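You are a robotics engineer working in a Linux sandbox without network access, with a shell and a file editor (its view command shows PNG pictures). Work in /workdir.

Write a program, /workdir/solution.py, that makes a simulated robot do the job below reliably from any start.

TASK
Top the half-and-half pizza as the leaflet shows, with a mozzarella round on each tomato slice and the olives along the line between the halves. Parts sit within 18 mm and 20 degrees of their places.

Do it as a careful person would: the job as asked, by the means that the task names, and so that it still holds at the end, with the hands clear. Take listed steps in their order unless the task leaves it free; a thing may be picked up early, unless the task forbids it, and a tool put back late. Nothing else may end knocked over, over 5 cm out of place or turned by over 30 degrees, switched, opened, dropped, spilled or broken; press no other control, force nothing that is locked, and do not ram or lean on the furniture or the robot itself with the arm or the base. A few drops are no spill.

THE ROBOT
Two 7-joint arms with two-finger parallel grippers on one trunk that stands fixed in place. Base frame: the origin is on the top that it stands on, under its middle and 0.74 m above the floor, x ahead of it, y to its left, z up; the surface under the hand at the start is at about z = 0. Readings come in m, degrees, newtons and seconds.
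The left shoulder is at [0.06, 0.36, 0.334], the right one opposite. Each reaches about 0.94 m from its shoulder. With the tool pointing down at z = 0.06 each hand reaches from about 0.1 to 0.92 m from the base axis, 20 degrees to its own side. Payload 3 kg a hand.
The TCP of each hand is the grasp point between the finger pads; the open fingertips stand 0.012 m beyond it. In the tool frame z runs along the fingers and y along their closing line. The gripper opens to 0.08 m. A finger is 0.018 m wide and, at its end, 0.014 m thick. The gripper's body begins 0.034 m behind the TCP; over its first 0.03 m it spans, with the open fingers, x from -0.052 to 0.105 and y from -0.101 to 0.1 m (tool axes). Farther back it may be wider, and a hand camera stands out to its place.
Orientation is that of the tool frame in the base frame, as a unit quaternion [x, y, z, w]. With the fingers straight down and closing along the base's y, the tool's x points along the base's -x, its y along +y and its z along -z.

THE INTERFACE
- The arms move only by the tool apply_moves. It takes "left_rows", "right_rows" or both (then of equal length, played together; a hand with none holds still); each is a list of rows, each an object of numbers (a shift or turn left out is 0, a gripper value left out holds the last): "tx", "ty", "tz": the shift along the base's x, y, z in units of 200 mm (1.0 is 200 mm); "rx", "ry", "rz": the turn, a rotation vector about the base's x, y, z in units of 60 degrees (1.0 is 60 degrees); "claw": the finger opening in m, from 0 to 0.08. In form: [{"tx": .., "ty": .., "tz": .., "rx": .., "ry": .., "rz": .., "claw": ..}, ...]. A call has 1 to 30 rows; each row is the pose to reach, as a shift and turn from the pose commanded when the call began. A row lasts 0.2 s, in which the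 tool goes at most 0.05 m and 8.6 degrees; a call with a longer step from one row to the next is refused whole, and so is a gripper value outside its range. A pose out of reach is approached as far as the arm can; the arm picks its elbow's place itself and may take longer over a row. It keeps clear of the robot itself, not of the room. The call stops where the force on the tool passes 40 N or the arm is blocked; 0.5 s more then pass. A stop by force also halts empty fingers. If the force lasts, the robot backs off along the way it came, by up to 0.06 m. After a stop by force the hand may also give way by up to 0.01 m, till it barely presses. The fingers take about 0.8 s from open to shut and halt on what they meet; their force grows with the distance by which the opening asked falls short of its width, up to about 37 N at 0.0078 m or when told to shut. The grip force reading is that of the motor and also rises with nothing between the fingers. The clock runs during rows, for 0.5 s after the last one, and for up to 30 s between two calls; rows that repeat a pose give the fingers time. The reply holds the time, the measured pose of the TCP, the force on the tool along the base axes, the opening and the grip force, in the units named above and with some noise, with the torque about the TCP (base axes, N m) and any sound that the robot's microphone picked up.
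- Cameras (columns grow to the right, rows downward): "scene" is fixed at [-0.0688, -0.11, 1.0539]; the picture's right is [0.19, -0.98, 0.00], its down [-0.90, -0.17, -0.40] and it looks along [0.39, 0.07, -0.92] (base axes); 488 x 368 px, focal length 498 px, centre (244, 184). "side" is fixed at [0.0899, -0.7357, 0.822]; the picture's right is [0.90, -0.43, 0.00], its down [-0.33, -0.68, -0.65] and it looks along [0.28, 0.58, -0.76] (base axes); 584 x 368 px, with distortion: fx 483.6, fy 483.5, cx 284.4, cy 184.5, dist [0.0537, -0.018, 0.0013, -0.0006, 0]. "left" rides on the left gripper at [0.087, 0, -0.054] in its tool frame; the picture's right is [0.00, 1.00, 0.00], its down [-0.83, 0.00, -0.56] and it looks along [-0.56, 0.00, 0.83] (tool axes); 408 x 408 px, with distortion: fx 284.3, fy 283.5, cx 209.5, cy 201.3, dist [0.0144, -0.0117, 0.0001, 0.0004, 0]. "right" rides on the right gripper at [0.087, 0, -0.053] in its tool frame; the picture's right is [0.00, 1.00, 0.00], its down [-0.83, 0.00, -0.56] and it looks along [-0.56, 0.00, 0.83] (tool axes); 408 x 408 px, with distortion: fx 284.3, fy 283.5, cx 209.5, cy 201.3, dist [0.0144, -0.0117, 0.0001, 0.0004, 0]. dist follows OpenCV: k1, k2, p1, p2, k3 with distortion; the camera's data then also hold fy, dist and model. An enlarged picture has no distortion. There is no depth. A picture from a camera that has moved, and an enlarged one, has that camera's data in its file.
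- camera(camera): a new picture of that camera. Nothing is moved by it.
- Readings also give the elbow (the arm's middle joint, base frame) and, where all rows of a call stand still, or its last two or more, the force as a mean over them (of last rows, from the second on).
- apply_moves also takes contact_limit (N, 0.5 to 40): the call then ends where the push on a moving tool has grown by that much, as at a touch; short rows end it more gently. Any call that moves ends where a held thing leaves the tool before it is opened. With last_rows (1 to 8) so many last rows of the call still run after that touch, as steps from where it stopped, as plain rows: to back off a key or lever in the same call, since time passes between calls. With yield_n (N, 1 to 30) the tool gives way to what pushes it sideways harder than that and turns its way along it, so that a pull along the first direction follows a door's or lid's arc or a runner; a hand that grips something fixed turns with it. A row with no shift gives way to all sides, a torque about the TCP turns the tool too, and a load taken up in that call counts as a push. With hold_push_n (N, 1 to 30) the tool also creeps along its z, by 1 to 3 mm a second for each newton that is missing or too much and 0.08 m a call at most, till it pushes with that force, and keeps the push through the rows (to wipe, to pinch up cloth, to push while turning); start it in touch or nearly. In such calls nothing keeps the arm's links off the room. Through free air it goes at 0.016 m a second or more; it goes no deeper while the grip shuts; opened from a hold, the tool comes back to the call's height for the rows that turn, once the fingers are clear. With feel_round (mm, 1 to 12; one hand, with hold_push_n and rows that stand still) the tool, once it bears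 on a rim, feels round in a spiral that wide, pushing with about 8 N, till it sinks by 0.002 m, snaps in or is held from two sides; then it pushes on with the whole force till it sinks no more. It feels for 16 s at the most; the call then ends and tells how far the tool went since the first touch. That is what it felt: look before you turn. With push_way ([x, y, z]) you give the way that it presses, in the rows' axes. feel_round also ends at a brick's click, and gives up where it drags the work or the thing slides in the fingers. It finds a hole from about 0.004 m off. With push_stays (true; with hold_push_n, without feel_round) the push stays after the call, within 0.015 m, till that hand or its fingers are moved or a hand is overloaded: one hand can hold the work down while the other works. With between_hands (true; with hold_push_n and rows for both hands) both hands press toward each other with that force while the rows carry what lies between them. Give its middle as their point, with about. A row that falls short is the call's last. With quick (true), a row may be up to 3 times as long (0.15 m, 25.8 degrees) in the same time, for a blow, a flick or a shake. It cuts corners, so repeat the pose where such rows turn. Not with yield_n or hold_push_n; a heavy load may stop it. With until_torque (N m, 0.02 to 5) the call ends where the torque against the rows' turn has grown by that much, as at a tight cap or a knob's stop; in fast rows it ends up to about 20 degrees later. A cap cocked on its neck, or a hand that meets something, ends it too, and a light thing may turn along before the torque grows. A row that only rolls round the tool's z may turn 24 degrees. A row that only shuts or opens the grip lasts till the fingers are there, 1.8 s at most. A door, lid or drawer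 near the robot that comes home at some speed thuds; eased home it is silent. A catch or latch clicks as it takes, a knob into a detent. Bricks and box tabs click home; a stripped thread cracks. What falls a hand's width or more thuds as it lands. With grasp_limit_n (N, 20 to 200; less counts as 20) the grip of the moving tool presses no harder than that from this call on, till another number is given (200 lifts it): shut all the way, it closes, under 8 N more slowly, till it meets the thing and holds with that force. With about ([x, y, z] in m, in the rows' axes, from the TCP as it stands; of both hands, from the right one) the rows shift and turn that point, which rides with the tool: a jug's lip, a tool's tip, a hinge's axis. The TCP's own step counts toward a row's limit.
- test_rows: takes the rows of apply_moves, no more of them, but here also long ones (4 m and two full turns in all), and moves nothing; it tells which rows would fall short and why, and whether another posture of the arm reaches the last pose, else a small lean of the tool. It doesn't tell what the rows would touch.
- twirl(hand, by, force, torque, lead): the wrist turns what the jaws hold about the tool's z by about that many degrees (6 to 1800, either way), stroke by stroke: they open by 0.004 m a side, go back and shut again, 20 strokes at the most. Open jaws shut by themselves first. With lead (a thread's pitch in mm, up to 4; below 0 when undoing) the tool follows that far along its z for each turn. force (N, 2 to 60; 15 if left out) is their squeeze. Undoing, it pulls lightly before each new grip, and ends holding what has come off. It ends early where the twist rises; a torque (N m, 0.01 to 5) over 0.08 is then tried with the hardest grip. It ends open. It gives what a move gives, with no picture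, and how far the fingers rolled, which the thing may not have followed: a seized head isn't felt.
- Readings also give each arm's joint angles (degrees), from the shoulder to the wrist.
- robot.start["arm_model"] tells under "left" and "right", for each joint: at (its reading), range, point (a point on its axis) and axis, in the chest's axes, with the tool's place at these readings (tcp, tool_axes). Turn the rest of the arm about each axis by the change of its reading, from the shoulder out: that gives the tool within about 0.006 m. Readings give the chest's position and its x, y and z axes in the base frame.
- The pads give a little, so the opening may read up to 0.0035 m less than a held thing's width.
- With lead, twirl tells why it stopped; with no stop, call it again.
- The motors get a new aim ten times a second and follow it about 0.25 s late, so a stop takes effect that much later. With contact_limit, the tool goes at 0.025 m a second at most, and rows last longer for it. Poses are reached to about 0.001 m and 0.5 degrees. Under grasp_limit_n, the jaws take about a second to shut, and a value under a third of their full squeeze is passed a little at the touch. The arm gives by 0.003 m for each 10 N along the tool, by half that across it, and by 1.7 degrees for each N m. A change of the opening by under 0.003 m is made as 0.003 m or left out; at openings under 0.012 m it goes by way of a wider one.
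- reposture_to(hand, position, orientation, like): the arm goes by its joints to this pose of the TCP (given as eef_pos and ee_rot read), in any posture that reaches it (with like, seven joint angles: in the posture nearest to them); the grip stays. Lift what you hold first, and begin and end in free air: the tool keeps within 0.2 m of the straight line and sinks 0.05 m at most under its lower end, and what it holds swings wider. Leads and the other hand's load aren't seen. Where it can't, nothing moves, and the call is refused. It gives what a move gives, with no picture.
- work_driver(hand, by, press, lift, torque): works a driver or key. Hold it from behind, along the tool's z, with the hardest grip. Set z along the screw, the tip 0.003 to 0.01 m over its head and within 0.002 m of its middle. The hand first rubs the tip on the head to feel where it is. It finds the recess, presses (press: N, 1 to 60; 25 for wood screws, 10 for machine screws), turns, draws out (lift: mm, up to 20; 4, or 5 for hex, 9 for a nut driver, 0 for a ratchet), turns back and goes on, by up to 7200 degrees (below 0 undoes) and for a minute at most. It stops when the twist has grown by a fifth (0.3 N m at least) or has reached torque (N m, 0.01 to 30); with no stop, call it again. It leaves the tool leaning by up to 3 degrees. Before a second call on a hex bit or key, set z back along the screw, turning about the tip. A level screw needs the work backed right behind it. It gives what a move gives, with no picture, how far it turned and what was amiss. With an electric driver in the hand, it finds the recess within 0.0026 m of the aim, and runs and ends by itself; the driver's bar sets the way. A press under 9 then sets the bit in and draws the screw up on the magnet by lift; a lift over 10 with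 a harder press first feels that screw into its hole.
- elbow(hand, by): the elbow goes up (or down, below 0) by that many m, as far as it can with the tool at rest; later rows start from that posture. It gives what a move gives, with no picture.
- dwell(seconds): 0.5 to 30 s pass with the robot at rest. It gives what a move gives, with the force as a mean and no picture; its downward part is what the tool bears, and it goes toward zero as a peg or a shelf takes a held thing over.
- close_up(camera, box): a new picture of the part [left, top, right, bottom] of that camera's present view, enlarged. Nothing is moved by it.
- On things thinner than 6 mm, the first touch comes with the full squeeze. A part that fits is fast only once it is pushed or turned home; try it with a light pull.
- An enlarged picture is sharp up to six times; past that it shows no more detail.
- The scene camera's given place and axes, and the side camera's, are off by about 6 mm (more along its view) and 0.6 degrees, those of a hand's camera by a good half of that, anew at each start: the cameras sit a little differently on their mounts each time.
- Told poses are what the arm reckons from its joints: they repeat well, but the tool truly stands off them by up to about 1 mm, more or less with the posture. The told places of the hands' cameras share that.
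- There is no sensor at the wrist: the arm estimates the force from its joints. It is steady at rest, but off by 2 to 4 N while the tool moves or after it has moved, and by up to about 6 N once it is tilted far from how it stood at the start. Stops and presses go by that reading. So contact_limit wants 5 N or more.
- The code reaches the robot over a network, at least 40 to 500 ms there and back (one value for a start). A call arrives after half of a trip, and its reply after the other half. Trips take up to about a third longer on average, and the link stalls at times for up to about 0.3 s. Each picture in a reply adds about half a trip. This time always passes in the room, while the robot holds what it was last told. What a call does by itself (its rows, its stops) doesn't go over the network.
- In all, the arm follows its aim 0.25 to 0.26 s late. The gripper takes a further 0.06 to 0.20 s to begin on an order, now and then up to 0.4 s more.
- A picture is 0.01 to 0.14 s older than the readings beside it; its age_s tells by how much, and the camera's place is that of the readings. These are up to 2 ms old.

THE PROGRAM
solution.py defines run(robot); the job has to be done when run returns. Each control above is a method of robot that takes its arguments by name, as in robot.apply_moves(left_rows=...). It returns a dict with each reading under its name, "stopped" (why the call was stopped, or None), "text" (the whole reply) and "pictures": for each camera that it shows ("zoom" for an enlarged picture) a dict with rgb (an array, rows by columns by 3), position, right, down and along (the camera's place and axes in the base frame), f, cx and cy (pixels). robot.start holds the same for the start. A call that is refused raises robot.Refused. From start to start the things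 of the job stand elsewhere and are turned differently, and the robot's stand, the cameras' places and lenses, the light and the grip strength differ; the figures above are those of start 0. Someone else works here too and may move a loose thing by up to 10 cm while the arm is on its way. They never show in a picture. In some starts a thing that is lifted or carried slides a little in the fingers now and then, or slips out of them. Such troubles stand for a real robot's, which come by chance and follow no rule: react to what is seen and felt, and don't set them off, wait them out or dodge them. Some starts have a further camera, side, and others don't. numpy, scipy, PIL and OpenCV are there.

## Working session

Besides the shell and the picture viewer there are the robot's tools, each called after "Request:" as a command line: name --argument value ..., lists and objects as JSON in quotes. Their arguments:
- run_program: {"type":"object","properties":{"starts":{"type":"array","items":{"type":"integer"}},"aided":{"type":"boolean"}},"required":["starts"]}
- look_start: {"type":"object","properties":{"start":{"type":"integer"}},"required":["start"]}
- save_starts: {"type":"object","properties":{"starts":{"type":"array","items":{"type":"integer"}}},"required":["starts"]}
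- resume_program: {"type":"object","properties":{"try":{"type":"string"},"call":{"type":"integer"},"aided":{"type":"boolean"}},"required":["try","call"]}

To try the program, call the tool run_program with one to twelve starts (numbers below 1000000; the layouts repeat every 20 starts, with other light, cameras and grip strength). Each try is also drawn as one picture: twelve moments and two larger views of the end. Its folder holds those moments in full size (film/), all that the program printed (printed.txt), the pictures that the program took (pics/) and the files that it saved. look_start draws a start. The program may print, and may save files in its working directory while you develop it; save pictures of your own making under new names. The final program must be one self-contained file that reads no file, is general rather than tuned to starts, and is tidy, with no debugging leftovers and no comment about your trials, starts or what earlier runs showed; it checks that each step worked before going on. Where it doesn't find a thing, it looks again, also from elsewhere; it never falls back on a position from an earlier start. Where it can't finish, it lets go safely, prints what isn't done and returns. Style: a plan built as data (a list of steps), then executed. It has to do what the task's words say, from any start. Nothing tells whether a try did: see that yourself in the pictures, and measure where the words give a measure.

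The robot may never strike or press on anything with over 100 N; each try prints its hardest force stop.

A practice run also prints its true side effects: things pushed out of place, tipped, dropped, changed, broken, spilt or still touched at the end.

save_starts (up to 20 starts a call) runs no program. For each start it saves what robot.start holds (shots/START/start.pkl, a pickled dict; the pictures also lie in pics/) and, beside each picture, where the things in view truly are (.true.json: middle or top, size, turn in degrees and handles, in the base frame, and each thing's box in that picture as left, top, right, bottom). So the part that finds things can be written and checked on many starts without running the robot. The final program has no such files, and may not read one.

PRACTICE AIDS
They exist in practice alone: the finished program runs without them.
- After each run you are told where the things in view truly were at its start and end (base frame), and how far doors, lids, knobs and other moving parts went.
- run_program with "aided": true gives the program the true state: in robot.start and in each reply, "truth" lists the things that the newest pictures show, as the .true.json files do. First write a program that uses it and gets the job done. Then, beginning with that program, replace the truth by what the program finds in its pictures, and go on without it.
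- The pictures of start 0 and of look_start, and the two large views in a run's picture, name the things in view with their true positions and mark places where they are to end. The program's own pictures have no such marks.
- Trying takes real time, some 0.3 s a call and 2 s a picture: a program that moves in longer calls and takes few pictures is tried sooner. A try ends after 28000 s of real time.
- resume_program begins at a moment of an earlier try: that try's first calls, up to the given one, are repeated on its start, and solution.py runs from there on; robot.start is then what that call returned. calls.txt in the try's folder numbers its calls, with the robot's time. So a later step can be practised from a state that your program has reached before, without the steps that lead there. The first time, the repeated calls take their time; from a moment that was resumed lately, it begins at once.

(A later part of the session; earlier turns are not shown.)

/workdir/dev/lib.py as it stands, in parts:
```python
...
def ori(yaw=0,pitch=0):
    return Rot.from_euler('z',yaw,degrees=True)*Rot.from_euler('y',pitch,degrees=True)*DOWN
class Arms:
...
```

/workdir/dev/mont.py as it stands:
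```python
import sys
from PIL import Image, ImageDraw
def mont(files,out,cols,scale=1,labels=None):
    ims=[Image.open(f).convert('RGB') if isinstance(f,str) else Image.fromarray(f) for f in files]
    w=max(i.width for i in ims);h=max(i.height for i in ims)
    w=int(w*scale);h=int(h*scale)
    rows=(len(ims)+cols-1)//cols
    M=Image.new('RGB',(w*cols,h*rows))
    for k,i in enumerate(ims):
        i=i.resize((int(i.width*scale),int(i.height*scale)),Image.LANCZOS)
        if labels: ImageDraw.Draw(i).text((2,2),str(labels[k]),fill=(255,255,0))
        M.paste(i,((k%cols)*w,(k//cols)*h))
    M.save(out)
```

View /workdir/dev/m1.png

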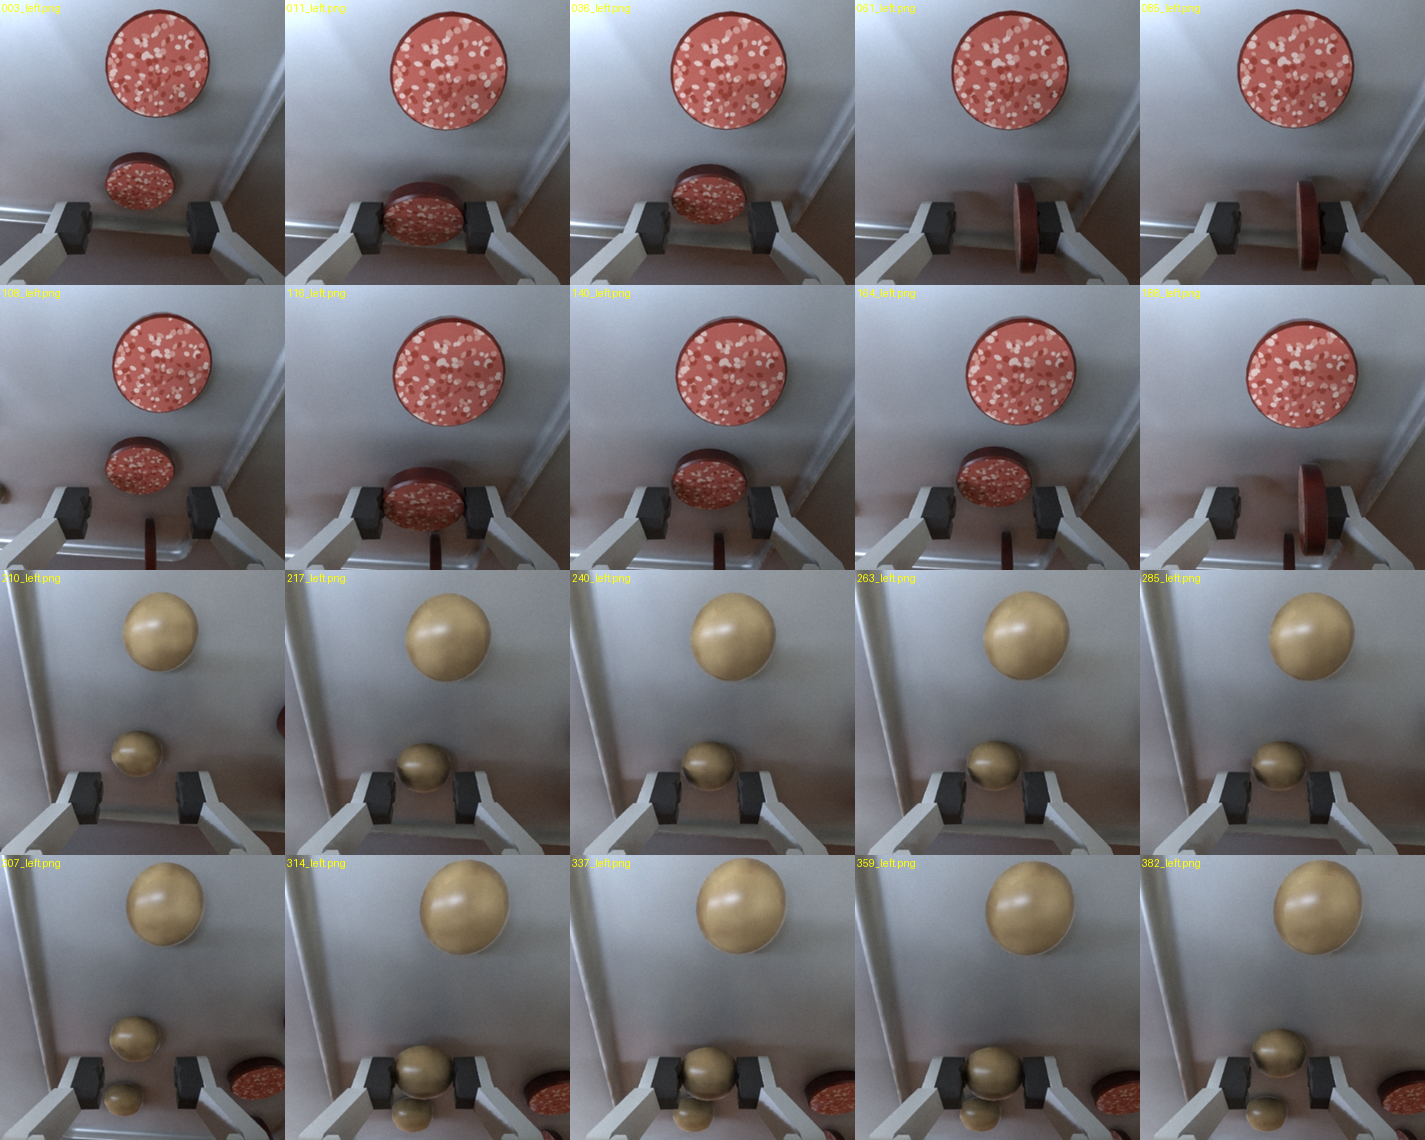

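```bash
cd /workdir; grep -l grasp_limit runs/*/solution.py; for r in 006_start0 007_start0 008_start0 009_start18 010_start16 011_start0; do echo == $r; sed -n '/def run/,$p' runs/$r/solution.py | cut -c1-220 | head -50; echo; head -c 2500 runs/$r/printed.txt; done | head -330
```

```text
== 006_start0
def run(robot):
    A=Arms(robot)
    T=robot.start['truth']
    if isinstance(T,dict): print(list(T)); T=T['things']
    x,y=0.3797,-0.0897
    A.go(left=([0.36,y+0.33,0.28],ori()),right=([0.36,y-0.33,0.28],ori()))
    def rep(tag,h):
        r=A.last; print(tag,r[h+'_eef_pos'],r[h+'_force'],r[h+'_gripper_width'],r[h+'_grip_force'],r['stopped'])
    for name,h,w,up,tx,ty,lift in [('calabresa slice','left',0.04,0.0015,0.0805,0.0465,0),('mushroom cap','left',0.029,0.0015,0,0.049,0),('tomato slice','right',0.046,0.0015,0.08,-0.046,0),('mozzarella round','right',0.0
        t=[t for t in T if t['name']==name][0]; p=np.array(t['centre']); R=ori(0)
        def go(xy,z,**k): return A.go(**{h:([xy[0],xy[1],z],R)},**k)
        go(p,0.1,claw=w+0.012,extra=2); robot.camera(camera=h)
        go(p,0.04,extra=1); robot.camera(camera=h)
        z=0.004+0.012+up
        go(p,z,step=0.008,extra=2); rep(name+' down',h)
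        for c in (w+0.006,w+0.003,w,w-0.003):
            go(p,z,claw=c,extra=2); rep('  close %.4f'%c,h)
        go(p,0.1,step=0.02,extra=1); rep('  up',h); robot.camera(camera=h)
        q=(x+tx,y+ty)
        go(q,0.1,extra=1); rep('  over',h); robot.camera(camera=h)
        z=0.0227+lift+0.012+up
        go(q,z+0.004,step=0.015,extra=1)
        for dz in (0.002,0.001,0,-0.001,-0.002):
            go(q,z+dz,extra=2); rep('  dz %.3f'%dz,h)
        go(q,z,claw=w+0.006,extra=2); rep('  open',h)
        go(q,0.1,step=0.02,extra=1); r=robot.camera(camera=h)
        go((0.33,y+(0.3 if h=='left' else -0.3)),0.12)
    A.go(right=([x,y,0.22],ori(0,25)),claw=0.08,extra=1); robot.camera(camera='right')
    A.go(right=([0.36,y-0.33,0.28],ori()))

calabresa slice down [0.294, 0.264, 0.1786] [1.8, -1.9, -1.1] 0.052 0.0 None
  close 0.0460 [0.294, 0.264, 0.1786] [1.8, -1.7, -1.2] 0.046 0.0 None
  close 0.0430 [0.294, 0.264, 0.1785] [1.6, -1.9, -1.3] 0.043 0.0 None
  close 0.0400 [0.294, 0.264, 0.1785] [1.9, -1.9, -1.3] 0.04 0.0 None
  close 0.0370 [0.294, 0.2641, 0.1785] [1.9, -1.9, -1.4] 0.037 0.1 None
  up [0.2938, 0.2642, 0.2613] [1.5, -1.5, -1.4] 0.037 0.0 None
  over [0.513, -0.0628, 0.261] [1.4, -1.3, -2.7] 0.037 0.0 None
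  dz 0.002 [0.5132, -0.0628, 0.199] [0.6, -0.7, -0.4] 0.037 0.1 None
  dz 0.001 [0.5129, -0.0628, 0.1978] [2.3, -0.4, -0.9] 0.037 0.0 None
  dz 0.000 [0.513, -0.0627, 0.197] [1.7, -0.1, -2.1] 0.037 0.1 None
  dz -0.001 [0.513, -0.0627, 0.1958] [1.4, -0.2, -2.1] 0.037 0.0 None
  dz -0.002 [0.5131, -0.0629, 0.1948] [0.3, -0.1, -1.0] 0.037 0.0 None
  open [0.513, -0.0629, 0.1967] [1.8, -0.9, -2.0] 0.046 0.0 None
mushroom cap down [0.3231, 0.1673, 0.1788] [0.6, 0.3, -2.1] 0.041 0.1 None
  close 0.0350 [0.3231, 0.1674, 0.1788] [0.7, 0.7, -2.0] 0.035 0.1 None
  close 0.0320 [0.3231, 0.1674, 0.1787] [0.7, 0.5, -2.2] 0.032 0.1 None
  close 0.0290 [0.3231, 0.1674, 0.1787] [0.6, 0.5, -2.2] 0.029 0.0 None
  close 0.0260 [0.3231, 0.1674, 0.1787] [0.7, 0.7, -2.2] 0.026 0.0 None
  up [0.3228, 0.1673, 0.2614] [1.2, -0.2, -1.9] 0.026 0.0 None
  over [0.4325, -0.0599, 0.2607] [1.2, 0.4, -1.5] 0.026 0.1 None
  dz 0.002 [0.4326, -0.0601, 0.1995] [1.9, -0.6, -1.8] 0.026 0.1 None
  dz 0.001 [0.4328, -0.0603, 0.1986] [1.2, 0.0, -1.6] 0.026 0.1 None
  dz 0.000 [0.4328, -0.0602, 0.1973] [1.3, -0.9, -1.9] 0.026 0.2 None
  dz -0.001 [0.4326, -0.0602, 0.1964] [0.8, -1.1, -1.8] 0.026 0.0 None
  dz -0.002 [0.4327, -0.0603, 0.1954] [0.9, -1.0, -2.4] 0.026 0.0 None
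  open [0.4329, -0.0602, 0.1974] [0.5, -0.4, -2.5] 0.035 0.1 None
tomato slice down [0.329, -0.4371, 0.0172] [0.1, 0.4, -0.2] 0.058 0.1 None
  close 0.0520 [0.3289, -0.4372, 0.0172] [0.3, 0.4, -0.2] 0.052 0.0 None
  close 0.0490 [0.3289, -0.4372, 0.0172] [0.2, 0.4, -0.3] 0.049 0.1 None
  close 0.0460 [0.3289, -0.4372, 0.0171] [0.2, 0.4, -0.3] 0.046 0.1 None
  close 0.0430 [0.3289, -0.4372, 0.0172] [0.4, 0.3, 0.2] 0.0432 1.0 None
  up [0.3288, -0.4368, 0.1001] [-0.6, 1.3, 0.7] 0.0432 0.9 None
  over [0.4594, -0.1357, 0.0998] [-0.2, 1.2, 0.1] 0.0432 0.5 None
  dz 0.002 [0.4598, -0.1358, 0.0377] [-0.1, 0.0, -0.2] 0.0432 0.8 None
  dz 0.001 [0.4594, -0.1356, 0.0369] [-0.2, -0.6, -0.5] 0.0432 0.5 None
  dz 0.000 [0.4593, -0.1356, 0.0357] [-0.6, 0.2, -0== 007_start0
def run(robot):
    A=Arms(robot)
    y=-0.09
    def short(r): print({k:v for k,v in r.items() if k not in('text','pictures','truth') and not k.startswith(('right','chest'))})
    A.go(left=([0.36,y+0.33,0.28],ori()),right=([0.36,y-0.33,0.28],ori()))
    def test(h,p,R):
        d=np.array(p)-A.cmd[h][0]; w=(R*A.cmd[h][1].inv()).as_rotvec(degrees=True)
        return robot.test_rows(**{h+'_rows':[dict(zip(('tx','ty','tz','rx','ry','rz'),map(float,np.r_[d/.2,w/60])))]})
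    print(test('left',[0.241,0.284,0.1],ori()))
    for yaw in (0,60,90,-90,-135,135,180):
        print(yaw,test('left',[0.176,0.269,0.018],ori(yaw))['text'])
        print(yaw,'R',test('right',[0.176,0.269,0.018],ori(yaw))['text'])
    short(A.go(left=([0.241,0.284,0.1],ori()),extra=2))

{'stopped': None, 'text': 'left hand would fall short: row 1 (row 1: joint 4 at its end (1 is at the shoulder); short by 0.098 m and 0.0 degrees; another posture of the arm reaches the last pose)', 'left hand would fall short': 'row 1 (row 1: joint 4 at its end (1 is at the shoulder); short by 0.098 m and 0.0 degrees; another posture of the arm reaches the last pose)', 'pictures': {}}
0 left hand would fall short: row 1 (row 1: joint 2, 4 at its end (1 is at the shoulder); short by 0.193 m and 0.0 degrees; no clear posture reaches the last pose from here)
0 R right hand would fall short: row 1 (row 1: the arm would meet the robot's body; short by 0.027 m and 0.0 degrees; no clear posture reaches the last pose from here; it does with the tool turned by [21.0, 21.0, 0.0] degrees about the base axes)
60 left hand would fall short: row 1 (row 1: joint 2, 4 at its end (1 is at the shoulder); short by 0.193 m and 36.0 degrees; no clear posture reaches the last pose from here)
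60 R right hand would fall short: row 1 (row 1: the arm would meet the robot's body; short by 0.071 m and 6.0 degrees; no clear posture reaches the last pose from here)
90 left hand would fall short: row 1 (row 1: joint 2, 4 at its end (1 is at the shoulder); short by 0.193 m and 54.0 degrees; no clear posture reaches the last pose from here; it does with the tool turned by [21.0, 21.0, 0.0] degrees about the base axes)
90 R right hand would fall short: row 1 (row 1: the arm would meet the robot's body; short by 0.039 m and 5.0 degrees; no clear posture reaches the last pose from here; it does with the tool turned by [21.0, 21.0, 0.0] degrees about the base axes)
-90 left hand would fall short: row 1 (row 1: joint 2, 4 at its end (1 is at the shoulder); short by 0.193 m and 54.0 degrees; no clear posture reaches the last pose from here; it does with the tool turned by [21.0, 21.0, 0.0] degrees about the base axes)
-90 R right hand would fall short: row 1 (row 1: the arm would meet the robot's body; short by 0.105 m and 12.0 degrees; no clear posture reaches the last pose from here; it does with the tool turned by [21.0, 21.0, 0.0] degrees about the base axes)
-135 left hand would fall short: row 1 (row 1: joint 2, 4 at its end (1 is at the shoulder); short by 0.194 m and 81.0 degrees; no clear posture reaches the last pose from here)
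-135 R right hand would fall short: row 1 (row 1: the arm would meet the robot's body; short by 0.227 m and 41.0 degrees; no clear posture reaches the last pos== 008_start0
def run(robot):
    A=Arms(robot)
    y=-0.09
    A.go(left=([0.36,0.26,0.12],ori(-20,25)),right=([0.4,-0.3,0.15],ori(25)))
    def zoom(cam,p,w):
        uv=project(robot.start['pictures'][cam],np.array(p)); robot.close_up(camera=cam,box=[uv[0]-w*1.3,uv[1]-w,uv[0]+w*1.3,uv[1]+w])
    A.go(right=([0.25,-0.45,0.3],ori(-25,-80)))if 0 else None
    zoom('side',[0.4,-0.3,0.2],100)
    A.go(right=([0.4,-0.3,0.15],ori(-25)))
    zoom('side',[0.4,-0.3,0.2],100)
    A.go(right=([0.4,-0.3,0.15],ori(-25)*Rot.from_euler('x',-40,degrees=True)))
    zoom('side',[0.4,-0.3,0.17],100)
    A.go(right=([0.4,-0.3,0.15],ori(-25)*Rot.from_euler('x',40,degrees=True)))
    zoom('side',[0.4,-0.3,0.17],100)
    A.go(right=([0.4,-0.3,0.2],ori(0)))
    def test(h,poses):
        rows=[]
        for p,R in poses:
            d=np.array(p)-A.cmd[h][0]; w=(R*A.cmd[h][1].inv()).as_rotvec(degrees=True)
            rows.append(dict(zip(('tx','ty','tz','rx','ry','rz'),map(float,np.r_[d/.2,w/60]))))
        return robot.test_rows(**{h+'_rows':rows})['text']
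    for az in (-38,0):
      for tilt in (0,15,25,35,45):
        for dy in (0,45):
          for z in (0.018,0.07):
            rs=np.arange(0.31,0.10,-0.01)
            t=test('left',[([0.06+r*np.cos(np.radians(az)),0.36+r*np.sin(np.radians(az)),z],ori(az+dy,tilt)) for r in rs])
            import re
            m=re.search(r'\(row (\d+): ([^;]*)',t)
            print(az,tilt,dy,z,(round(rs[int(m.group(1))-1],2),m.group(2)[:30]) if m else t)

-38 0 0 0.018 (np.float64(0.21), "the arm would meet the robot's")
-38 0 0 0.07 (np.float64(0.24), 'joint 4 at its end (1 is at th')
-38 0 45 0.018 (np.float64(0.17), "the arm would meet the robot's")
-38 0 45 0.07 (np.float64(0.24), 'joint 4 at its end (1 is at th')
-38 15 0 0.018 (np.float64(0.2), "the arm would meet the robot's")
-38 15 0 0.07 (np.float64(0.19), 'joint 4 at its end (1 is at th')
-38 15 45 0.018 (np.float64(0.18), 'joint 4 at its end (1 is at th')
-38 15 45 0.07 (np.float64(0.21), 'joint 4 at its end (1 is at th')
-38 25 0 0.018 (np.float64(0.17), "the arm would meet the robot's")
-38 25 0 0.07 (np.float64(0.15), 'joint 4 at its end (1 is at th')
-38 25 45 0.018 (np.float64(0.15), "the arm would meet the robot's")
-38 25 45 0.07 (np.float64(0.17), 'joint 4 at its end (1 is at th')
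-38 35 0 0.018 (np.float64(0.15), "the arm would meet the robot's")
-38 35 0 0.07 (np.float64(0.11), 'joint 4 at its end (1 is at th')
-38 35 45 0.018 (np.float64(0.14), "the arm would meet the robot's")
-38 35 45 0.07 (np.float64(0.14), "the arm would meet the robot's")
-38 45 0 0.018 (np.float64(0.13), "the arm would meet the robot's")
-38 45 0 0.07 (np.float64(0.11), 'joint 4 at its end (1 is at th')
-38 45 45 0.018 (np.float64(0.13), "the arm would meet the robot's")
-38 45 45 0.07 (np.float64(0.14), "the arm would meet the robot's")
0 0 0 0.018 (np.float64(0.2), 'joint 4, 6 at its end (1 is at')
0 0 0 0.07 (np.float64(0.24), 'joint 4 at its end (1 is at th')
0 0 45 0.018 (np.float64(0.16), "the arm would meet the robot's")
0 0 45 0.07 (np.float64(0.24), 'joint 4 at its end (1 is at th')
0 15 0 0.018 (np.float64(0.18), "the arm would meet the robot's")
0 15 0 0.07 (np.float64(0.19), "the arm would meet the robot's")
0 15 45 0.018 (np.float64(0.18), 'joint 4 at its end (1 is at th')
0 15 45 0.07 (np.float64(0.21), 'joint 4 at its end (1 is at th')
0 25 0 0.018 (np.float64(0.17), "the arm would meet the robot's")
0 25 0 0.07 (np.float64(0.16), "the arm would meet the robot's")
0 25 45 0.018 (np.float64(0.15), "the arm would meet the robot's")
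0 25 45 0.07 (np.float64(0.17), 'joint 4 at its end (1 is at th')
0 35 0 0.018 (np.float64(0.14), "the arm would meet the robot's")
0 35 0 0.07 (np.float64(0.12), "the arm would meet the robot's")
0 35 45 0.018 (np.float64(0.14), "the arm would meet the robot's")
0 35 45 0.07 (np.float64(0.14), "the arm would meet the robot's")
0 45 0 0.018 (np.float64(0.13), "the arm would meet the robot's")
0 45 0 0.07 (np.float64(0.11== 009_start18
def run(robot):
    A=Arms(robot)
    T=robot.start['truth']
    x,y=0.38,-0.09
    A.go(left=([0.36,y+0.33,0.2],ori(-20,25)),right=([0.36,y-0.33,0.2],ori(0,25)))
    def rep(tag,h):
        r=A.last; print(tag,r[h+'_eef_pos'][2],r[h+'_force'][2],r[h+'_gripper_width'],r[h+'_grip_force'],r['stopped'],[k for k in r if 'reach' in k] or '')
    for name,k,h,w,up,tx,ty,yaw,tilt,yaw2 in [('calabresa slice',0,'left',0.04,0.0015,0.0805,0.0465,-15,40,0),('calabresa slice',3,'left',0.04,0.0015,-0.0805,0.0465,0,0,0),('mushroom cap',2,'left',0.029,0.0015,0,0.049,0,
        t=sorted([t for t in T if t['name']==name],key=lambda t:t['centre'][0])[k]; p=np.array(t['centre']); R=ori(yaw,tilt)
        depth=0.012*np.cos(np.radians(tilt))+0.009*np.sin(np.radians(tilt))
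        def go(xy,z,**k): return A.go(**{h:([xy[0],xy[1],z],R)},**k)
        go((0.34,y+(0.33 if h=='left' else -0.3)),0.09)
        go(p,0.075,claw=w+0.012,extra=2); robot.camera(camera=h)
        z=0.004+depth+up
        go(p,z,step=0.01,extra=1); rep(name+' down',h); print(A.last[h+'_joint angles'],A.last[h+'_elbow'])
        for c in (w,w-0.0035,w-0.007,w-0.012):
            go(p,z,claw=c,extra=1); rep('  c %.4f'%c,h)
        go(p,0.075,step=0.02,extra=1); rep('  up',h); robot.camera(camera=h)
        q=(x+tx,y+ty); R=ori(yaw2,tilt)
        go(q,0.075,extra=1); rep('  over',h); robot.camera(camera=h)
        z=0.022+depth+up
        go(q,z,step=0.01,extra=1);rep('  dn',h)
        go(q,z,claw=w+0.006,extra=2)
        go(q,0.1,step=0.02,extra=1); r=robot.camera(camera=h)
        go((0.36,y+(0.33 if h=='left' else -0.3)),0.12)
    A.go(right=([x,y,0.22],ori(0,25)),claw=0.08,extra=1); robot.camera(camera='right')
    A.go(right=([0.36,y-0.33,0.28],ori()))

calabresa slice down 0.051 0.6 0.052 0.1 None ['left hand out of reach, approached as far as the arm can']
[9.8, 3.9, 19.8, 172.8, 11.8, 43.1, 3.3] [0.1529, 0.3159, 0.6441]
  c 0.0400 0.0511 0.7 0.04 0.1 None 
  c 0.0365 0.0511 0.6 0.036 0.0 None 
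  c 0.0330 0.051 0.7 0.033 0.0 None 
  c 0.0280 0.051 0.6 0.0279 0.0 None 
  up 0.1056 -0.6 0.0279 0.1 None 
  over 0.1055 -0.3 0.0279 0.0 None 
  dn 0.0688 0.6 0.0279 0.1 None 
calabresa slice down 0.0484 0.2 0.052 0.0 None 
[-25.7, 10.5, 25.6, 166.3, -47.3, 6.2, 46.6] [0.193, 0.3851, 0.631]
  c 0.0400 0.0484 0.1 0.04 0.1 None 
  c 0.0365 0.0484 0.2 0.036 0.1 None 
  c 0.0330 0.0483 0.2 0.033 0.0 None 
  c 0.0280 0.0483 0.1 0.0279 0.1 None 
  up 0.1061 0.0 0.0279 0.1 None 
  over 0.1058 1.3 0.0279 0.1 None 
  dn 0.0662 1.4 0.0279 0.1 None 
mushroom cap down 0.0482 0.2 0.041 0.1 None 
[-17.7, 14.5, 35.7, 161.5, -51.8, 10.7, 68.4] [0.2118, 0.358, 0.623]
  c 0.0290 0.0481 0.2 0.029 0.0 None 
  c 0.0255 0.0481 0.3 0.026 0.0 None 
  c 0.0220 0.048 0.3 0.022 0.0 None 
  c 0.0170 0.048 0.2 0.017 0.0 None 
  up 0.1061 0.3 0.017 0.0 None 
  over 0.1057 -0.1 0.017 0.0 None 
  dn 0.0662 0.9 0.017 0.1 None 
tomato slice down 0.017 -0.1 0.058 0.0 None 
[-118.2, -49.5, 119.3, 147.6, 87.2, 41.6, -73.6] [0.2491, -0.1589, 0.508]
  c 0.0460 0.017 -0.1 0.046 0.0 None 
  c 0.0425 0.0171 0.3 0.0424 1.6 stopped in row 2 (right hand): the held thing left the tool; the commanded pose is now the measured one 
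  c 0.0390 0.0171 0.4 0.0378 6.5 stopped in row 2 (right hand): the held thing left the tool; the commanded pose is now the measured one 
  c 0.0340 0.0171 -0.2 0.032 31.8 stopped in row 2 (right hand): the held thing left the tool; the commanded pose is now the measured one 
  up 0.0753 -0.2 0.0335 0.0 None 
  over 0.0747 -0.6 0.0335 0.1 None 
  dn 0.0357 0.4 0.0335 0.1 None 
tomato slice down 0.0205 -0.8 0.0575 0.1 None 
[-119.9, -35.3, 118.4, 165.7, 61.2, 43.8, -45.7] [0.23, -0.2098, 0.5693]
  c 0.0460 0.0205 -0.7 0.0455 0.1 None 
  c 0.0425 0.0205 -0.3 0.0417 1.7 stopped in row 2 (right hand): the held thing left the tool; the commanded pose is now the measured one 
  c 0.0390 0.0205 -0.8 0.0385 1.1 stopped in row 2 (right hand): the held thing left the tool; the commanded pose is now the measured one 
  c 0.0340 0.0205 -0.6 0.0328 4.1 stopped in row 2 (right hand): the held thing left the tool; the commanded pose is now the measured one 
  up 0.075 -2.1 0.0333 6.1 None 
  over 0.0748 -2.8 0.0333 6.3 None 
  dn 0.0379 -2.0 0.03== 010_start16
def run(robot):
    A=Arms(robot)
    T=robot.start['truth']
    A.go(left=([0.45,0.33,0.2],ori(0,0)),right=([0.45,-0.36,0.2],ori(0,0)))
    out=[]
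    for name,h,w,up,ks in [('calabresa slice','left',40,0.0015,[(3,2),(2,3),(1,4)]),('mushroom cap','left',29,0.0015,[(2,2),(1,3),(0,4)]),('tomato slice','right',46,0.0015,[(3,1),(2,2),(1,3),(0,4)]),('mozzarella round','
      for k,dep in ks:
        t=sorted([t for t in T if t['name']==name],key=lambda t:t['centre'][0])[k]; p=np.array(t['centre']); R=ori(0)
        def go(xy,z,**k): return A.go(**{h:([xy[0],xy[1],z],R)},**k)
        go(p,0.05,claw=(w+8)/1000,extra=1)
        z=0.004+0.012+up
        go(p,z,step=0.01,extra=1)
        s=name[:4]+' %d:'%dep
        for d in list(range(0,dep+1))+[1,2]:
            if d>dep: continue
            r=go(p,z,claw=(w-d)/1000,extra=1); s+=' [%d %.1f %.1fN]'%(w-d,r[h+'_gripper_width']*1000,r[h+'_grip_force'])
            go(p,z,claw=(w+4)/1000)
        out.append(s)
        go(p,0.05,step=0.02)
    print('\n'.join(out))

ABN stopped in row 2 (left hand): the held thing left the tool; the commanded pose is now the measured one []
ABN stopped in row 2 (left hand): the held thing left the tool; the commanded pose is now the measured one []
ABN stopped in row 2 (left hand): the held thing left the tool; the commanded pose is now the measured one []
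ABN stopped in row 2 (left hand): the held thing left the tool; the commanded pose is now the measured one []
ABN stopped in row 2 (right hand): the held thing left the tool; the commanded pose is now the measured one []
ABN stopped in row 2 (right hand): the held thing left the tool; the commanded pose is now the measured one []
ABN stopped in row 2 (right hand): the held thing left the tool; the commanded pose is now the measured one []
ABN stopped in row 2 (right hand): the held thing left the tool; the commanded pose is now the measured one []
ABN stopped in row 2 (right hand): the held thing left the tool; the commanded pose is now the measured one []
ABN stopped in row 2 (right hand): the held thing left the tool; the commanded pose is now the measured one []
cala 2: [40 39.9 0.1N] [39 39.5 1.8N] [38 38.6 1.8N] [39 38.9 1.3N] [38 38.2 0.9N]
cala 3: [40 40.1 0.2N] [39 39.3 0.1N] [38 36.3 1.8N] [37 37.8 2.5N] [39 39.1 0.6N] [38 38.9 2.6N]
cala 4: [40 39.9 0.6N] [39 39.1 0.6N] [38 35.7 3.3N] [37 33.4 1.5N] [36 36.1 1.4N] [39 39.3 0.0N] [38 39.3 0.1N]
mush 2: [29 29.2 0.0N] [28 27.7 0.0N] [27 26.7 0.1N] [28 27.7 0.0N] [27 26.7 0.1N]
mush 3: [29 29.0 0.7N] [28 28.3 1.3N] [27 23.5 17.1N] [26 26.5 0.1N] [28 28.6 0.2N] [27 27.5 0.0N]
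mush 4: [29 28.6 0.0N] [28 28.6 0.1N] [27 22.9 15.3N] [26 26.0 0.1N] [25 25.2 0.3N] [28 28.1 0.0N] [27 27.3 0.1N]
toma 1: [46 46.0 0.0N] [45 45.4 1.1N] [45 45.4 0.1N]
toma 2: [46 46.4 0.1N] [45 45.4 0.0N] [44 42.4 1.4N] [45 44.9 1.1N] [44 44.3 0.8N]
toma 3: [46 46.2 0.0N] [45 45.4 0.0N] [44 42.4 1.0N] [43 42.0 1.6N] [45 45.1 0.0N] [44 44.1 0.5N]
toma 4: [46 46.0 0.0N] [45 45.1 0.7N] [44 41.6 3.3N] [43 42.6 0.1N] [42 42.0 1.0N] [45 45.1 0.0N] [44 42.2 1.3N]
mozz 2: [30 30.2 0.0N] [29 28.1 4.5N] [28 29.0 1.9N] [29 29.2 0.8N] [28 24.6 18.6N]
mozz 3: [30 30.4 0.1N] [29 29.4 0.1N] [28 27.9 0.1N] [27 27.3 0.9N] [29 29.4 0.1N] [28 28.3 0.1N]
mozz 4: [30 30.2 0.2N] [29 29.2 0.2N] [28 28.3 0.7N] [27 24.1 20.2N] [26 23.9 21.7N] [29 28.8 0.1N] [28 27.7 0.1N]
blac 3: [20 19.7 0.5N] [19 19.3 1.4N] [18 14.7 22.4N] [17 16.8 0.7N] [19 18.9 0.1N] [18 17.8 0.1N]
== 011_start0
def run(robot):
    A=Arms(robot)
    T=robot.start['truth']
    A.go(left=([0.45,0.33,0.2],ori(0,0)),right=([0.45,-0.36,0.2],ori(0,0)))
    out=[]
    S={'a':[4,0,4,-1,4,-2,4,0,4,-1],'b':[3,0,-3,4,0,4,-1],'c':[2,-1,4,1,-2,4,0,4,-1],'d':[4,-1.5,4,-3,4,0,4,-1]}
    for name,h,w,up,ks in [('calabresa slice','left',40,0.0015,'abc'),('mushroom cap','left',29,0.0015,'abc'),('tomato slice','right',46,0.0015,'abcd'),('mozzarella round','right',30,0.002,'abcd'),('black olive','right',
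      for k,sq in enumerate(ks):
        t=sorted([t for t in T if t['name']==name],key=lambda t:-t['centre'][0])[k]; p=np.array(t['centre']); R=ori(0)
        def go(xy,z,**k): return A.go(**{h:([xy[0],xy[1],z],R)},**k)
        go(p,0.05,claw=(w+8)/1000,extra=1)
        z=0.004+0.012+up
        go(p,z,step=0.01,extra=1)
        s=name[:4]+' '+sq+':'
        for d in S[sq]:
            t0=A.last['clock']
            r=go(p,z,claw=(w+d)/1000)
            if d>0: s+=' (%.1f)'%(r[h+'_gripper_width']*1000); continue
            r2=robot.dwell(seconds=0.5)
            s+=' [%g%s %.1f/%.1f %.1f/%.1fN]'%(w+d,'!' if r['stopped'] else '',r[h+'_gripper_width']*1000,r2[h+'_gripper_width']*1000,r[h+'_grip_force'],r2[h+'_grip_force'])
        go(p,z,claw=(w+6)/1000)
        out.append(s)
        go(p,0.05,step=0.02)
    print('\n'.join(out))

cala a: (44.0) [40 40.0/40.0 0.1/0.0N] (44.0) [39 39.3/39.3 0.3/0.8N] (44.2) [38 37.0/37.7 17.7/1.2N] (43.7) [40 39.8/39.8 0.0/0.1N] (43.7) [39 39.0/39.0 0.5/0.4N]
cala b: (43.0) [40 40.0/40.0 0.4/0.0N] [37 37.2/37.2 0.9/1.1N] (44.2) [40 40.3/40.3 0.0/0.0N] (44.2) [39 40.0/40.0 0.0/0.1N]
cala c: (42.0) [39 39.5/39.5 1.0/0.9N] (44.5) (41.5) [38 36.5/36.5 2.0/1.6N] (43.5) [40 39.5/39.5 0.1/0.1N] (43.5) [39 39.0/39.0 1.0/1.1N]
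mush a: (33.0) [29 29.0/29.0 0.6/0.2N] (33.0) [28 28.3/28.3 1.3/1.5N] (33.3) [27 26.7/27.2 10.0/0.0N] (33.3) [29 29.3/29.3 0.1/0.0N] (33.3) [28 28.3/28.3 0.0/0.2N]
mush b: (32.3) [29 29.3/29.3 0.0/0.1N] [26! 21.0/26.0 16.2/0.0N] (33.0) [29 29.0/29.0 0.1/0.0N] (33.0) [28 28.0/28.0 0.1/0.0N]
mush c: (31.0) [28 28.3/28.3 0.7/0.8N] (33.3) (30.2) [27! 21.7/27.2 16.6/0.0N] (33.3) [29 29.3/29.3 0.0/0.0N] (33.3) [28 28.3/28.3 0.0/0.0N]
toma a: (50.0) [46 46.0/46.0 0.0/0.0N] (50.0) [45 45.2/45.2 0.1/1.0N] (50.3) [44 39.3/44.2 17.5/0.8N] (50.3) [46 46.2/46.2 0.0/0.0N] (50.3) [45 45.2/45.2 0.0/0.0N]
toma b: (49.3) [46 46.2/46.2 0.1/0.0N] [43! 40.3/42.5 2.4/0.4N] (50.0) [46 46.0/46.0 0.1/0.0N] (50.0) [45 45.0/45.0 0.1/0.0N]
toma c: (48.0) [45 45.5/45.5 1.6/0.9N] (50.5) (47.5) [44 42.8/42.5 2.7/1.3N] (50.5) [46 46.5/46.5 0.0/0.1N] (50.5) [45 45.5/45.5 0.1/0.0N]
toma d: (49.5) [44.5 44.5/44.5 1.0/0.5N] (49.5) [43 43.0/43.0 1.3/1.6N] (50.0) [46 46.0/46.0 0.0/0.1N] (50.0) [45 45.0/45.0 0.7/0.1N]
mozz a: (34.0) [30 30.0/30.0 0.0/0.1N] (34.0) [29 29.3/29.3 1.6/0.6N] (34.3) [28 27.5/27.5 5.2/5.2N] (33.5) [30 29.5/29.5 0.1/0.2N] (33.5) [29 29.0/29.0 1.3/1.4N]
mozz b: (33.0) [30 30.0/30.0 0.1/0.0N] [27 28.0/28.0 3.6/4.2N] (34.0) [30 30.0/30.0 0.1/0.0N] (34.0) [29 29.3/29.3 1.0/1.6N]
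mozz c: (32.3) [29 28.0/28.0 5.3/5.1N] (34.0) (31.0) [28 28.5/28.5 2.6/2.5N] (33.5) [30 29.7/29.7 0.0/0.4N] (33.8) [29 29.0/29.0 1.4/1.8N]
mozz d: (34.0) [28.5 28.8/28.8 2.9/2.5N] (33.8) [27 28.0/28.0 4.8/5.3N] (34.0) [30 30.0/30.0 0.0/0.2N] (34.0) [29 28.0/28.0 4.9/5.3N]
blac c: (22.0) [19 19.5/19.5 1.0/1.4N] (24.5) (21.5) [18! 14.3/17.5 20.8/0.1N] (23.5) [20 19.5/19.5 0.1/0.0N] (23.5) [19 18.5/18.5 0.0/0.1N]
```

```bash
cd /workdir; cp dev/lib.py solution.py; cat >> solution.py <<'EOF'
def run(robot):
    A=Arms(robot)
    T=robot.start['truth']
    A.go(left=([0.45,0.33,0.2],ori(0,0)),right=([0.45,-0.36,0.2],ori(0,0)))
    A.go(left=([0.45,0.33,0.2],ori(0,0)),claw=0.03,extra=2)
    robot.close_up(camera='left',box=[130,260,290,380])
    out=[]
    for name,h,w,up,ds in [('calabresa slice','left',40,0.0015,[0.7,0.7,0.7]),('mushroom cap','left',29,0.0015,[0.7,0.7,0.7]),('tomato slice','right',46,0.0015,[0.7,0.7,0.7]),('mozzarella round','right',30,0.002,[0.7,0.7,0.7]),('black olive','right',20,0.002,[0.7])]:
      for k,d in enumerate(ds):
        R=ori(0)
        def go(xy,z,**k): return A.go(**{h:([xy[0],xy[1],z],R)},**k)
        def where(p):
            c=[t for t in robot.camera(camera=h)['truth'] if t['name']==name]; return min(c,key=lambda t:np.linalg.norm(np.array(t['centre'])-p))
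        p=np.array(sorted([t for t in T if t['name']==name],key=lambda t:-t['centre'][0])[k]['centre'])
        go(p,0.04,claw=(w+8)/1000,extra=1)
        t=where(p); p=np.array(t['centre'])
        if k==0: out.append(str(t))
        p=p+[[0,0.004,-0.004][k],0,0]
        go(p,0.04)
        z=0.004+0.012+up
        go(p,z,step=0.01,extra=1)
        s='%s %d:'%(name[:4],k)
        for dd in (d,d,d+0.8,d+0.8):
            t0=A.last['clock']
            r=go(p,z,claw=(w-dd)/1000); s+='\n   ask -%.1f %.1fs'%(dd,r['clock']-t0)
            for i in range(6):
                s+=' %.1f/%.1f'%(r[h+'_gripper_width']*1000-w,r[h+'_grip_force']); r=robot.dwell(seconds=0.5 if i<3 else 3)
            t=where(p); s+='  '+str(np.round((np.array(t['centre'])-p)*1000))+str(t.get('size'))
            if k==0: robot.close_up(camera=h,box=[110,220,310,370])
            go(p,z,claw=(w+4)/1000)
        out.append(s)
        go(p,0.05,step=0.02)
    open('log.txt','w').write('\n'.join(out))
EOF
```

```text
(no output)
```

Request:
run_program --starts '[16]' --aided true

```text
start 16: the program ran to its end; ended at 894 s after 556 calls; force stops 0; side effects: none; picture: runs/013_start16/film.png
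truly, at the start (base frame, m): calabresa slice middle [0.326, 0.36, 0.009], turned -179.0 degrees; calabresa slice middle [0.39, 0.351, 0.009], turned -119.0 degrees; calabresa slice middle [0.449, 0.341, 0.009], turned -104.0 degrees; calabresa slice middle [0.513, 0.333, 0.009], turned -133.0 degrees; mushroom cap middle [0.335, 0.26, 0.012], turned -169.0 degrees; mushroom cap middle [0.406, 0.247, 0.012], turned 4.0 degrees; mushroom cap middle [0.472, 0.236, 0.012], turned 22.0 degrees; tomato slice middle [0.313, -0.401, 0.009], turned 137.0 degrees; tomato slice middle [0.374, -0.396, 0.009], turned -157.0 degrees; tomato slice middle [0.433, -0.393, 0.009], turned -80.0 degrees; tomato slice middle [0.496, -0.392, 0.009], turned -107.0 degrees; mozzarella round middle [0.309, -0.339, 0.01], turned -65.0 degrees; mozzarella round middle [0.372, -0.337, 0.01], turned -147.0 degrees; mozzarella round middle [0.433, -0.335, 0.01], turned 75.0 degrees; mozzarella round middle [0.496, -0.332, 0.01], turned 4.0 degrees; black olive middle [0.338, -0.284, 0.014], turned -129.0 degrees
truly, at the end (base frame, m): calabresa slice middle [0.326, 0.36, 0.009], turned -179.0 degrees; calabresa slice middle [0.39, 0.351, 0.009], turned -119.0 degrees; calabresa slice middle [0.449, 0.341, 0.009], turned -103.0 degrees; calabresa slice middle [0.514, 0.333, 0.009], turned -132.0 degrees; mushroom cap middle [0.335, 0.26, 0.012], turned -168.0 degrees; mushroom cap middle [0.406, 0.247, 0.012], turned 5.0 degrees; mushroom cap middle [0.472, 0.236, 0.012], turned 21.0 degrees; tomato slice middle [0.313, -0.401, 0.009], turned 137.0 degrees; tomato slice middle [0.374, -0.396, 0.009], turned -157.0 degrees; tomato slice middle [0.433, -0.393, 0.009], turned -79.0 degrees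; tomato slice middle [0.496, -0.392, 0.009], turned -106.0 degrees; mozzarella round middle [0.309, -0.339, 0.01], turned -65.0 degrees; mozzarella round middle [0.372, -0.337, 0.01], turned -147.0 degrees; mozzarella round middle [0.433, -0.335, 0.01], turned 75.0 degrees; mozzarella round middle [0.496, -0.332, 0.01], turned 2.0 degrees; black olive middle [0.337, -0.284, 0.014], turned -128.0 degrees
```

```bash
cd /workdir; cat runs/013_start16/log.txt; echo; cat runs/013_start16/printed.txt | head; cd dev; python3 -c "
from mont import mont
import glob
f=sorted(glob.glob('../runs/013_start16/pics/*zoom*.png'));print(len(f))
f=[f[i] for i in (0,1,4,5,9,12,13,17,20)]
mont(f,'m1.png',3,0.9,[x.split('/')[-1] for x in f])"
```

```text
{'name': 'calabresa slice', 'centre': [0.513, 0.333, 0.009], 'size': [0.04, 0.039, 0.009], 'yaw': -133.0, 'tilt': 0, 'foot_top_z': [0.004, 0.013]}
cala 0:
   ask -0.7 1.0s -0.3/0.1 -0.3/0.0 -0.3/0.1 -0.3/0.2 -0.3/0.1 -0.3/0.1  [1. 0. 0.][0.04, 0.039, 0.009]
   ask -0.7 1.0s -0.3/0.0 -0.3/0.0 -0.3/0.2 -0.3/0.1 -0.3/0.1 -0.3/0.0  [1. 0. 0.][0.04, 0.039, 0.009]
   ask -1.5 1.0s -3.0/2.5 -0.3/0.2 -0.3/0.0 -0.3/0.1 -0.3/0.1 -0.3/0.0  [1. 0. 0.][0.04, 0.039, 0.009]
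   ask -1.5 1.2s -3.3/1.4 -0.3/0.0 -0.3/0.0 -0.3/0.0 -0.3/0.0 -0.3/0.0  [1. 0. 0.][0.04, 0.039, 0.009]
cala 1:
   ask -0.7 1.0s -0.3/0.2 -0.3/0.1 -0.3/0.1 -0.3/0.1 -0.3/0.1 -0.3/0.0  [-4.  0.  0.][0.04, 0.039, 0.009]
   ask -0.7 1.0s -0.3/0.0 -0.3/0.0 -0.3/0.1 -0.3/0.1 -0.3/0.1 -0.3/0.0  [-4.  0.  0.][0.04, 0.039, 0.009]
   ask -1.5 1.9s -1.6/1.5 -1.6/1.0 -1.6/1.5 -1.6/1.1 -1.6/1.6 -1.6/1.3  [-4.  0.  0.][0.04, 0.039, 0.009]
   ask -1.5 0.9s -1.1/1.1 -1.1/0.9 -1.1/0.6 -1.1/1.1 -1.1/0.9 -1.1/0.9  [-4.  0.  0.][0.04, 0.039, 0.009]
cala 2:
   ask -0.7 1.0s -0.9/0.5 -0.9/0.8 -0.9/0.6 -0.9/0.6 -0.9/0.5 -0.9/0.6  [4. 0. 0.][0.04, 0.039, 0.009]
   ask -0.7 1.0s -0.7/0.8 -0.7/0.6 -0.7/0.6 -0.7/0.7 -0.7/0.1 -0.7/0.6  [4. 0. 0.][0.04, 0.039, 0.009]
   ask -1.5 1.0s -1.6/1.0 -1.6/0.8 -1.6/0.5 -1.6/0.5 -1.6/0.5 -1.6/0.0  [4. 0. 0.][0.04, 0.039, 0.009]
   ask -1.5 1.0s -1.4/0.9 -1.4/0.8 -1.4/0.6 -1.4/0.8 -1.4/0.2 -1.4/1.1  [4. 0. 0.][0.04, 0.039, 0.009]
{'name': 'mushroom cap', 'centre': [0.472, 0.236, 0.012], 'size': [0.029, 0.029, 0.016], 'yaw': 22.0, 'tilt': 0, 'foot_top_z': [0.004, 0.02]}
mush 0:
   ask -0.7 0.9s -0.2/0.0 -0.2/0.1 -0.2/0.0 -0.2/0.0 -0.2/0.1 -0.2/0.1  [0. 0. 0.][0.029, 0.029, 0.016]
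   ask -0.7 0.9s -0.2/0.0 -0.2/0.1 -0.2/0.2 -0.2/0.1 -0.2/0.0 -0.2/0.0  [0. 0. 0.][0.029, 0.029, 0.016]
   ask -1.5 1.2s -2.1/4.8 -2.1/4.4 -2.1/4.7 -2.1/4.8 -2.1/4.7 -2.1/4.5  [0. 0. 0.][0.029, 0.029, 0.016]
   ask -1.5 1.2s -2.1/5.2 -2.1/4.7 -2.1/4.3 -2.1/3.5 -2.1/4.7 -2.1/4.2  [0. 0. 0.][0.029, 0.029, 0.016]
mush 1:
   ask -0.7 0.9s -0.7/1.1 -0.7/0.8 -0.7/1.4 -0.7/1.4 -0.7/1.0 -0.7/0.8  [-4.  0.  0.][0.029, 0.029, 0.016]
   ask -0.7 0.9s -0.4/0.7 -0.4/0.6 -0.4/0.5 -0.4/1.0 -0.4/0.8 -0.4/0.5  [-4.  0.  0.][0.029, 0.029, 0.016]
   ask -1.5 0.9s -0.9/2.0 -0.9/1.6 -0.9/1.9 -0.9/1.7 -0.9/2.0 -0.9/1.6  [-4.  0.  0.][0.029, 0.029, 0.016]
   ask -1.5 1.0s -1.1/2.2 -1.1/2.1 -1.1/1.3 -1.1/2.1 -1.1/2.2 -1.1/2.4  [-4.  0.  0.][0.029, 0.029, 0.016]
mush 2:
   ask -0.7 1.0s -0.7/1.3 -0.7/1.1 -0.7/1.3 -0.7/1.5 -0.7/1.4 -0.7/1.0  [4. 0. 0.][0.029, 0.029, 0.016]
   ask -0.7 1.0s -0.7/0.3 -0.7/0.1 -0.7/0.6 -0.7/0.5 -0.7/0.2 -0.7/0.3  [4. 0. 0.][0.029, 0.029, 0.016]
   ask -1.5 1.0s -1.3/0.9 -1.3/0.8 -1.3/1.7 -1.3/0.5 -1.3/0.8 -1.3/0.9  [4. 0. 0.][0.029, 0.029, 0.016]
   ask -1.5 1.1s -2.1/4.1 -2.1/4.7 -2.1/4.5 -2.1/5.1 -2.1/4.5 -2.1/4.0  [4. 0. 0.][0.029, 0.029, 0.016]
{'name': 'tomato slice', 'centre': [0.496, -0.392, 0.009], 'size': [0.046, 0.045, 0.009], 'yaw': -107.0, 'tilt': 0, 'foot_top_z': [0.004, 0.013]}
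toma 0:
   ask -0.7 1.0s -0.6/1.1 -0.6/1.3 -0.6/0.8 -0.6/0.5 -0.6/0.3 -0.6/0.7  [0. 0. 0.][0.046, 0.045, 0.009]
   ask -0.7 1.0s -0.6/0.3 -0.6/0.0 -0.6/0.3 -0.6/0.2 -0.6/0.1 -0.6/0.8  [0. 0. 0.][0.046, 0.045, 0.009]
   ask -1.5 1.0s -1.3/0.8 -1.3/1.1 -1.3/1.6 -1.3/0.6 -1.3/1.2 -1.3/1.2  [0. 0. 0.][0.046, 0.045, 0.009]
   ask -1.5 1.0s -3.2/2.2 -0.4/0.0 -0.4/0.0 -0.4/0.0 -0.4/0.1 -0.4/0.0  [0. 0. 0.][0.046, 0.045, 0.009]
toma 1:
   ask -0.7 1.0s -0.4/0.0 -0.4/0.0 -0.4/0.1 -0.4/0.1 -0.4/0.0 -0.4/0.1  [-4.  0.  0.][0.046, 0.045, 0.009]
   ask -0.7 1.0s -0.4/0.0 -0.4/0.2 -0.4/0.2 -0.4/0.0 -0.4/0.0 -0.4/0.1  [-4.  0.  0.][0.046, 0.045, 0.009]
   ask -1.5 1.0s -3.4/1.5 -0.2/0.1 -0.2/0.0 -0.2/0.1 -0.2/0.0 -0.2/0.0  [-4.  0.  0.][0.046, 0.045, 0.009]
   ask -1.5 1.2s -3.6/0.5 -0.4/0.0 -0.4/0.1 -0.4/0.1 -0.4/0.1 -0.4/0.1  [-4.  0.  0.][0.046, 0.045, 0.009]
toma 2:
   ask -0.7 0.9s -0.4/0.2 -0.4/0.1 -0.4/0.1 -0.4/0.1 -0.4/0.1 -0.4/0.0  [4. 0. 0.][0.046, 0.045, 0.009]
   ask -0.7 1.0s -0.4/0.2 -0.4/0.1 -0.4/0.1 -0.4/0.0 -0.4/0.1 -0.4/0.1  [4. 0. 0.][0.046, 0.045, 0.009]
   ask -1.5 1.0s -1.1/1.7 -1.1/1.3 -1.1/1.0 -1.1/1.2 -1.1/1.1 -1.1/1.4  [4. 0. 0.][0.046, 0.045, 0.009]
   ask -1.5 1.2s -3.4/0.6 -0.4/0.1 -0.4/0.0 -0.4/0.0 -0.4/0.0 -0.4/0.1  [4. 0. 0.][0.046, 0.045, 0.009]
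{'name': 'mozzarella round', 'centre': [0.496, -0.332, 0.01], 'size': [0.03, 0.029, 0.012], 'yaw': 4.0, 'tilt': 0, 'foot_top_z': [0.004, 0.016]}
mozz 0:
   ask -0.7 5.6s -0.4/0.1 -0.4/0.1 -0.4/0.0 -0.4/1.2 -0.4/0.0 -0.4/0.1  [0. 0. 0.][0.03, 0.029, 0.012]
   ask -0.7 1.0s -0.4/0.2 -0.4/0.1 -0.4/0.1 -0.4/0.1 -0.4/0.0 -0.4/0.1  [0. 0. 0.][0.03, 0.029, 0.012]
   ask -1.5 1.0s -2.1/5.5 -2.1/5.4 -2.1/5.1 -2.1/5.6 -2.1/5.3 -2.1/5.0  [0. 0. 0.][0.03, 0.029, 0.012]
   ask -1.5 1.2s -2.1/4.7 -2.1/4.9 -2.1/4.4 -2.1/4.6 -2.1/4.8 -2.1/4.7  [0. 0. 0.][0.03, 0.029, 0.012]
mozz 1:
   ask -0.7 1.0s -0.6/1.0 -0.6/1.4 -0.6/0.8 -0.6/1.6 -0.6/1.2 -0.6/1.4  [-4.  0.  0.][0.03, 0.029, 0.012]
   ask -0.7 1.0s -0.6/0.4 -0.6/0.7 -0.6/0.1 -0.6/0.0 -0.6/0.5 -0.6/0.1  [-4.  0.  0.][0.03, 0.029, 0.012]
   ask -1.5 1.0s -1.0/1.1 -1.0/1.1 -1.0/1.4 -1.0/1.1 -1.0/1.7 -1.0/1.4  [-4.  0.  0.][0.03, 0.029, 0.012]
   ask -1.5 1.2s -2.1/5.0 -2.1/5.2 -2.1/4.6 -2.1/5.0 -2.1/4.7 -2.1/4.6  [-4.  0.  0.][0.03, 0.029, 0.012]
mozz 2:
   ask -0.7 1.1s -0.6/1.6 -0.6/0.9 -0.6/1.0 -0.6/1.3 -0.6/1.6 -0.6/1.4  [4. 0. 0.][0.03, 0.029, 0.012]
   ask -0.7 0.9s -0.4/0.5 -0.6/0.4 -0.6/0.6 -0.6/1.2 -0.6/0.3 -0.6/0.5  [4. 0. 0.][0.03, 0.029, 0.012]
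   ask -1.5 0.9s -0.8/2.3 -0.8/1.8 -0.8/1.1 -0.8/2.0 -0.8/2.1 -0.8/1.7  [4. 0. 0.][0.03, 0.029, 0.012]
   ask -1.5 1.0s -1.0/2.2 -1.0/2.6 -1.0/2.2 -1.0/3.1 -1.0/2.9 -1.0/2.3  [4. 0. 0.][0.03, 0.029, 0.012]
{'name': 'black olive', 'centre': [0.338, -0.284, 0.014], 'size': [0.02, 0.02, 0.02], 'yaw': -129.0, 'tilt': 0, 'foot_top_z': [0.004, 0.024]}
blac 0:
   ask -0.7 1.0s -0.7/2.1 -0.7/1.1 -0.7/1.5 -0.7/0.9 -0.7/1.2 -0.7/1.6  [-1.  0.  0.][0.02, 0.02, 0.02]
   ask -0.7 1.0s -0.3/1.2 -0.3/1.2 -0.3/0.4 -0.3/1.0 -0.3/0.7 -0.3/0.8  [-1.  0.  0.][0.02, 0.02, 0.02]
   ask -1.5 1.1s -4.2/18.7 -4.5/18.1 -4.5/18.8 -4.5/18.6 -4.5/17.9 -4.5/18.8  [-1.  0.  0.][0.02, 0.02, 0.02]
   ask -1.5 0.9s -1.3/0.1 -1.3/0.0 -1.3/0.0 -1.3/0.1 -1.3/0.1 -1.3/0.1  [-1.  0.  0.][0.02, 0.02, 0.02]
21
```

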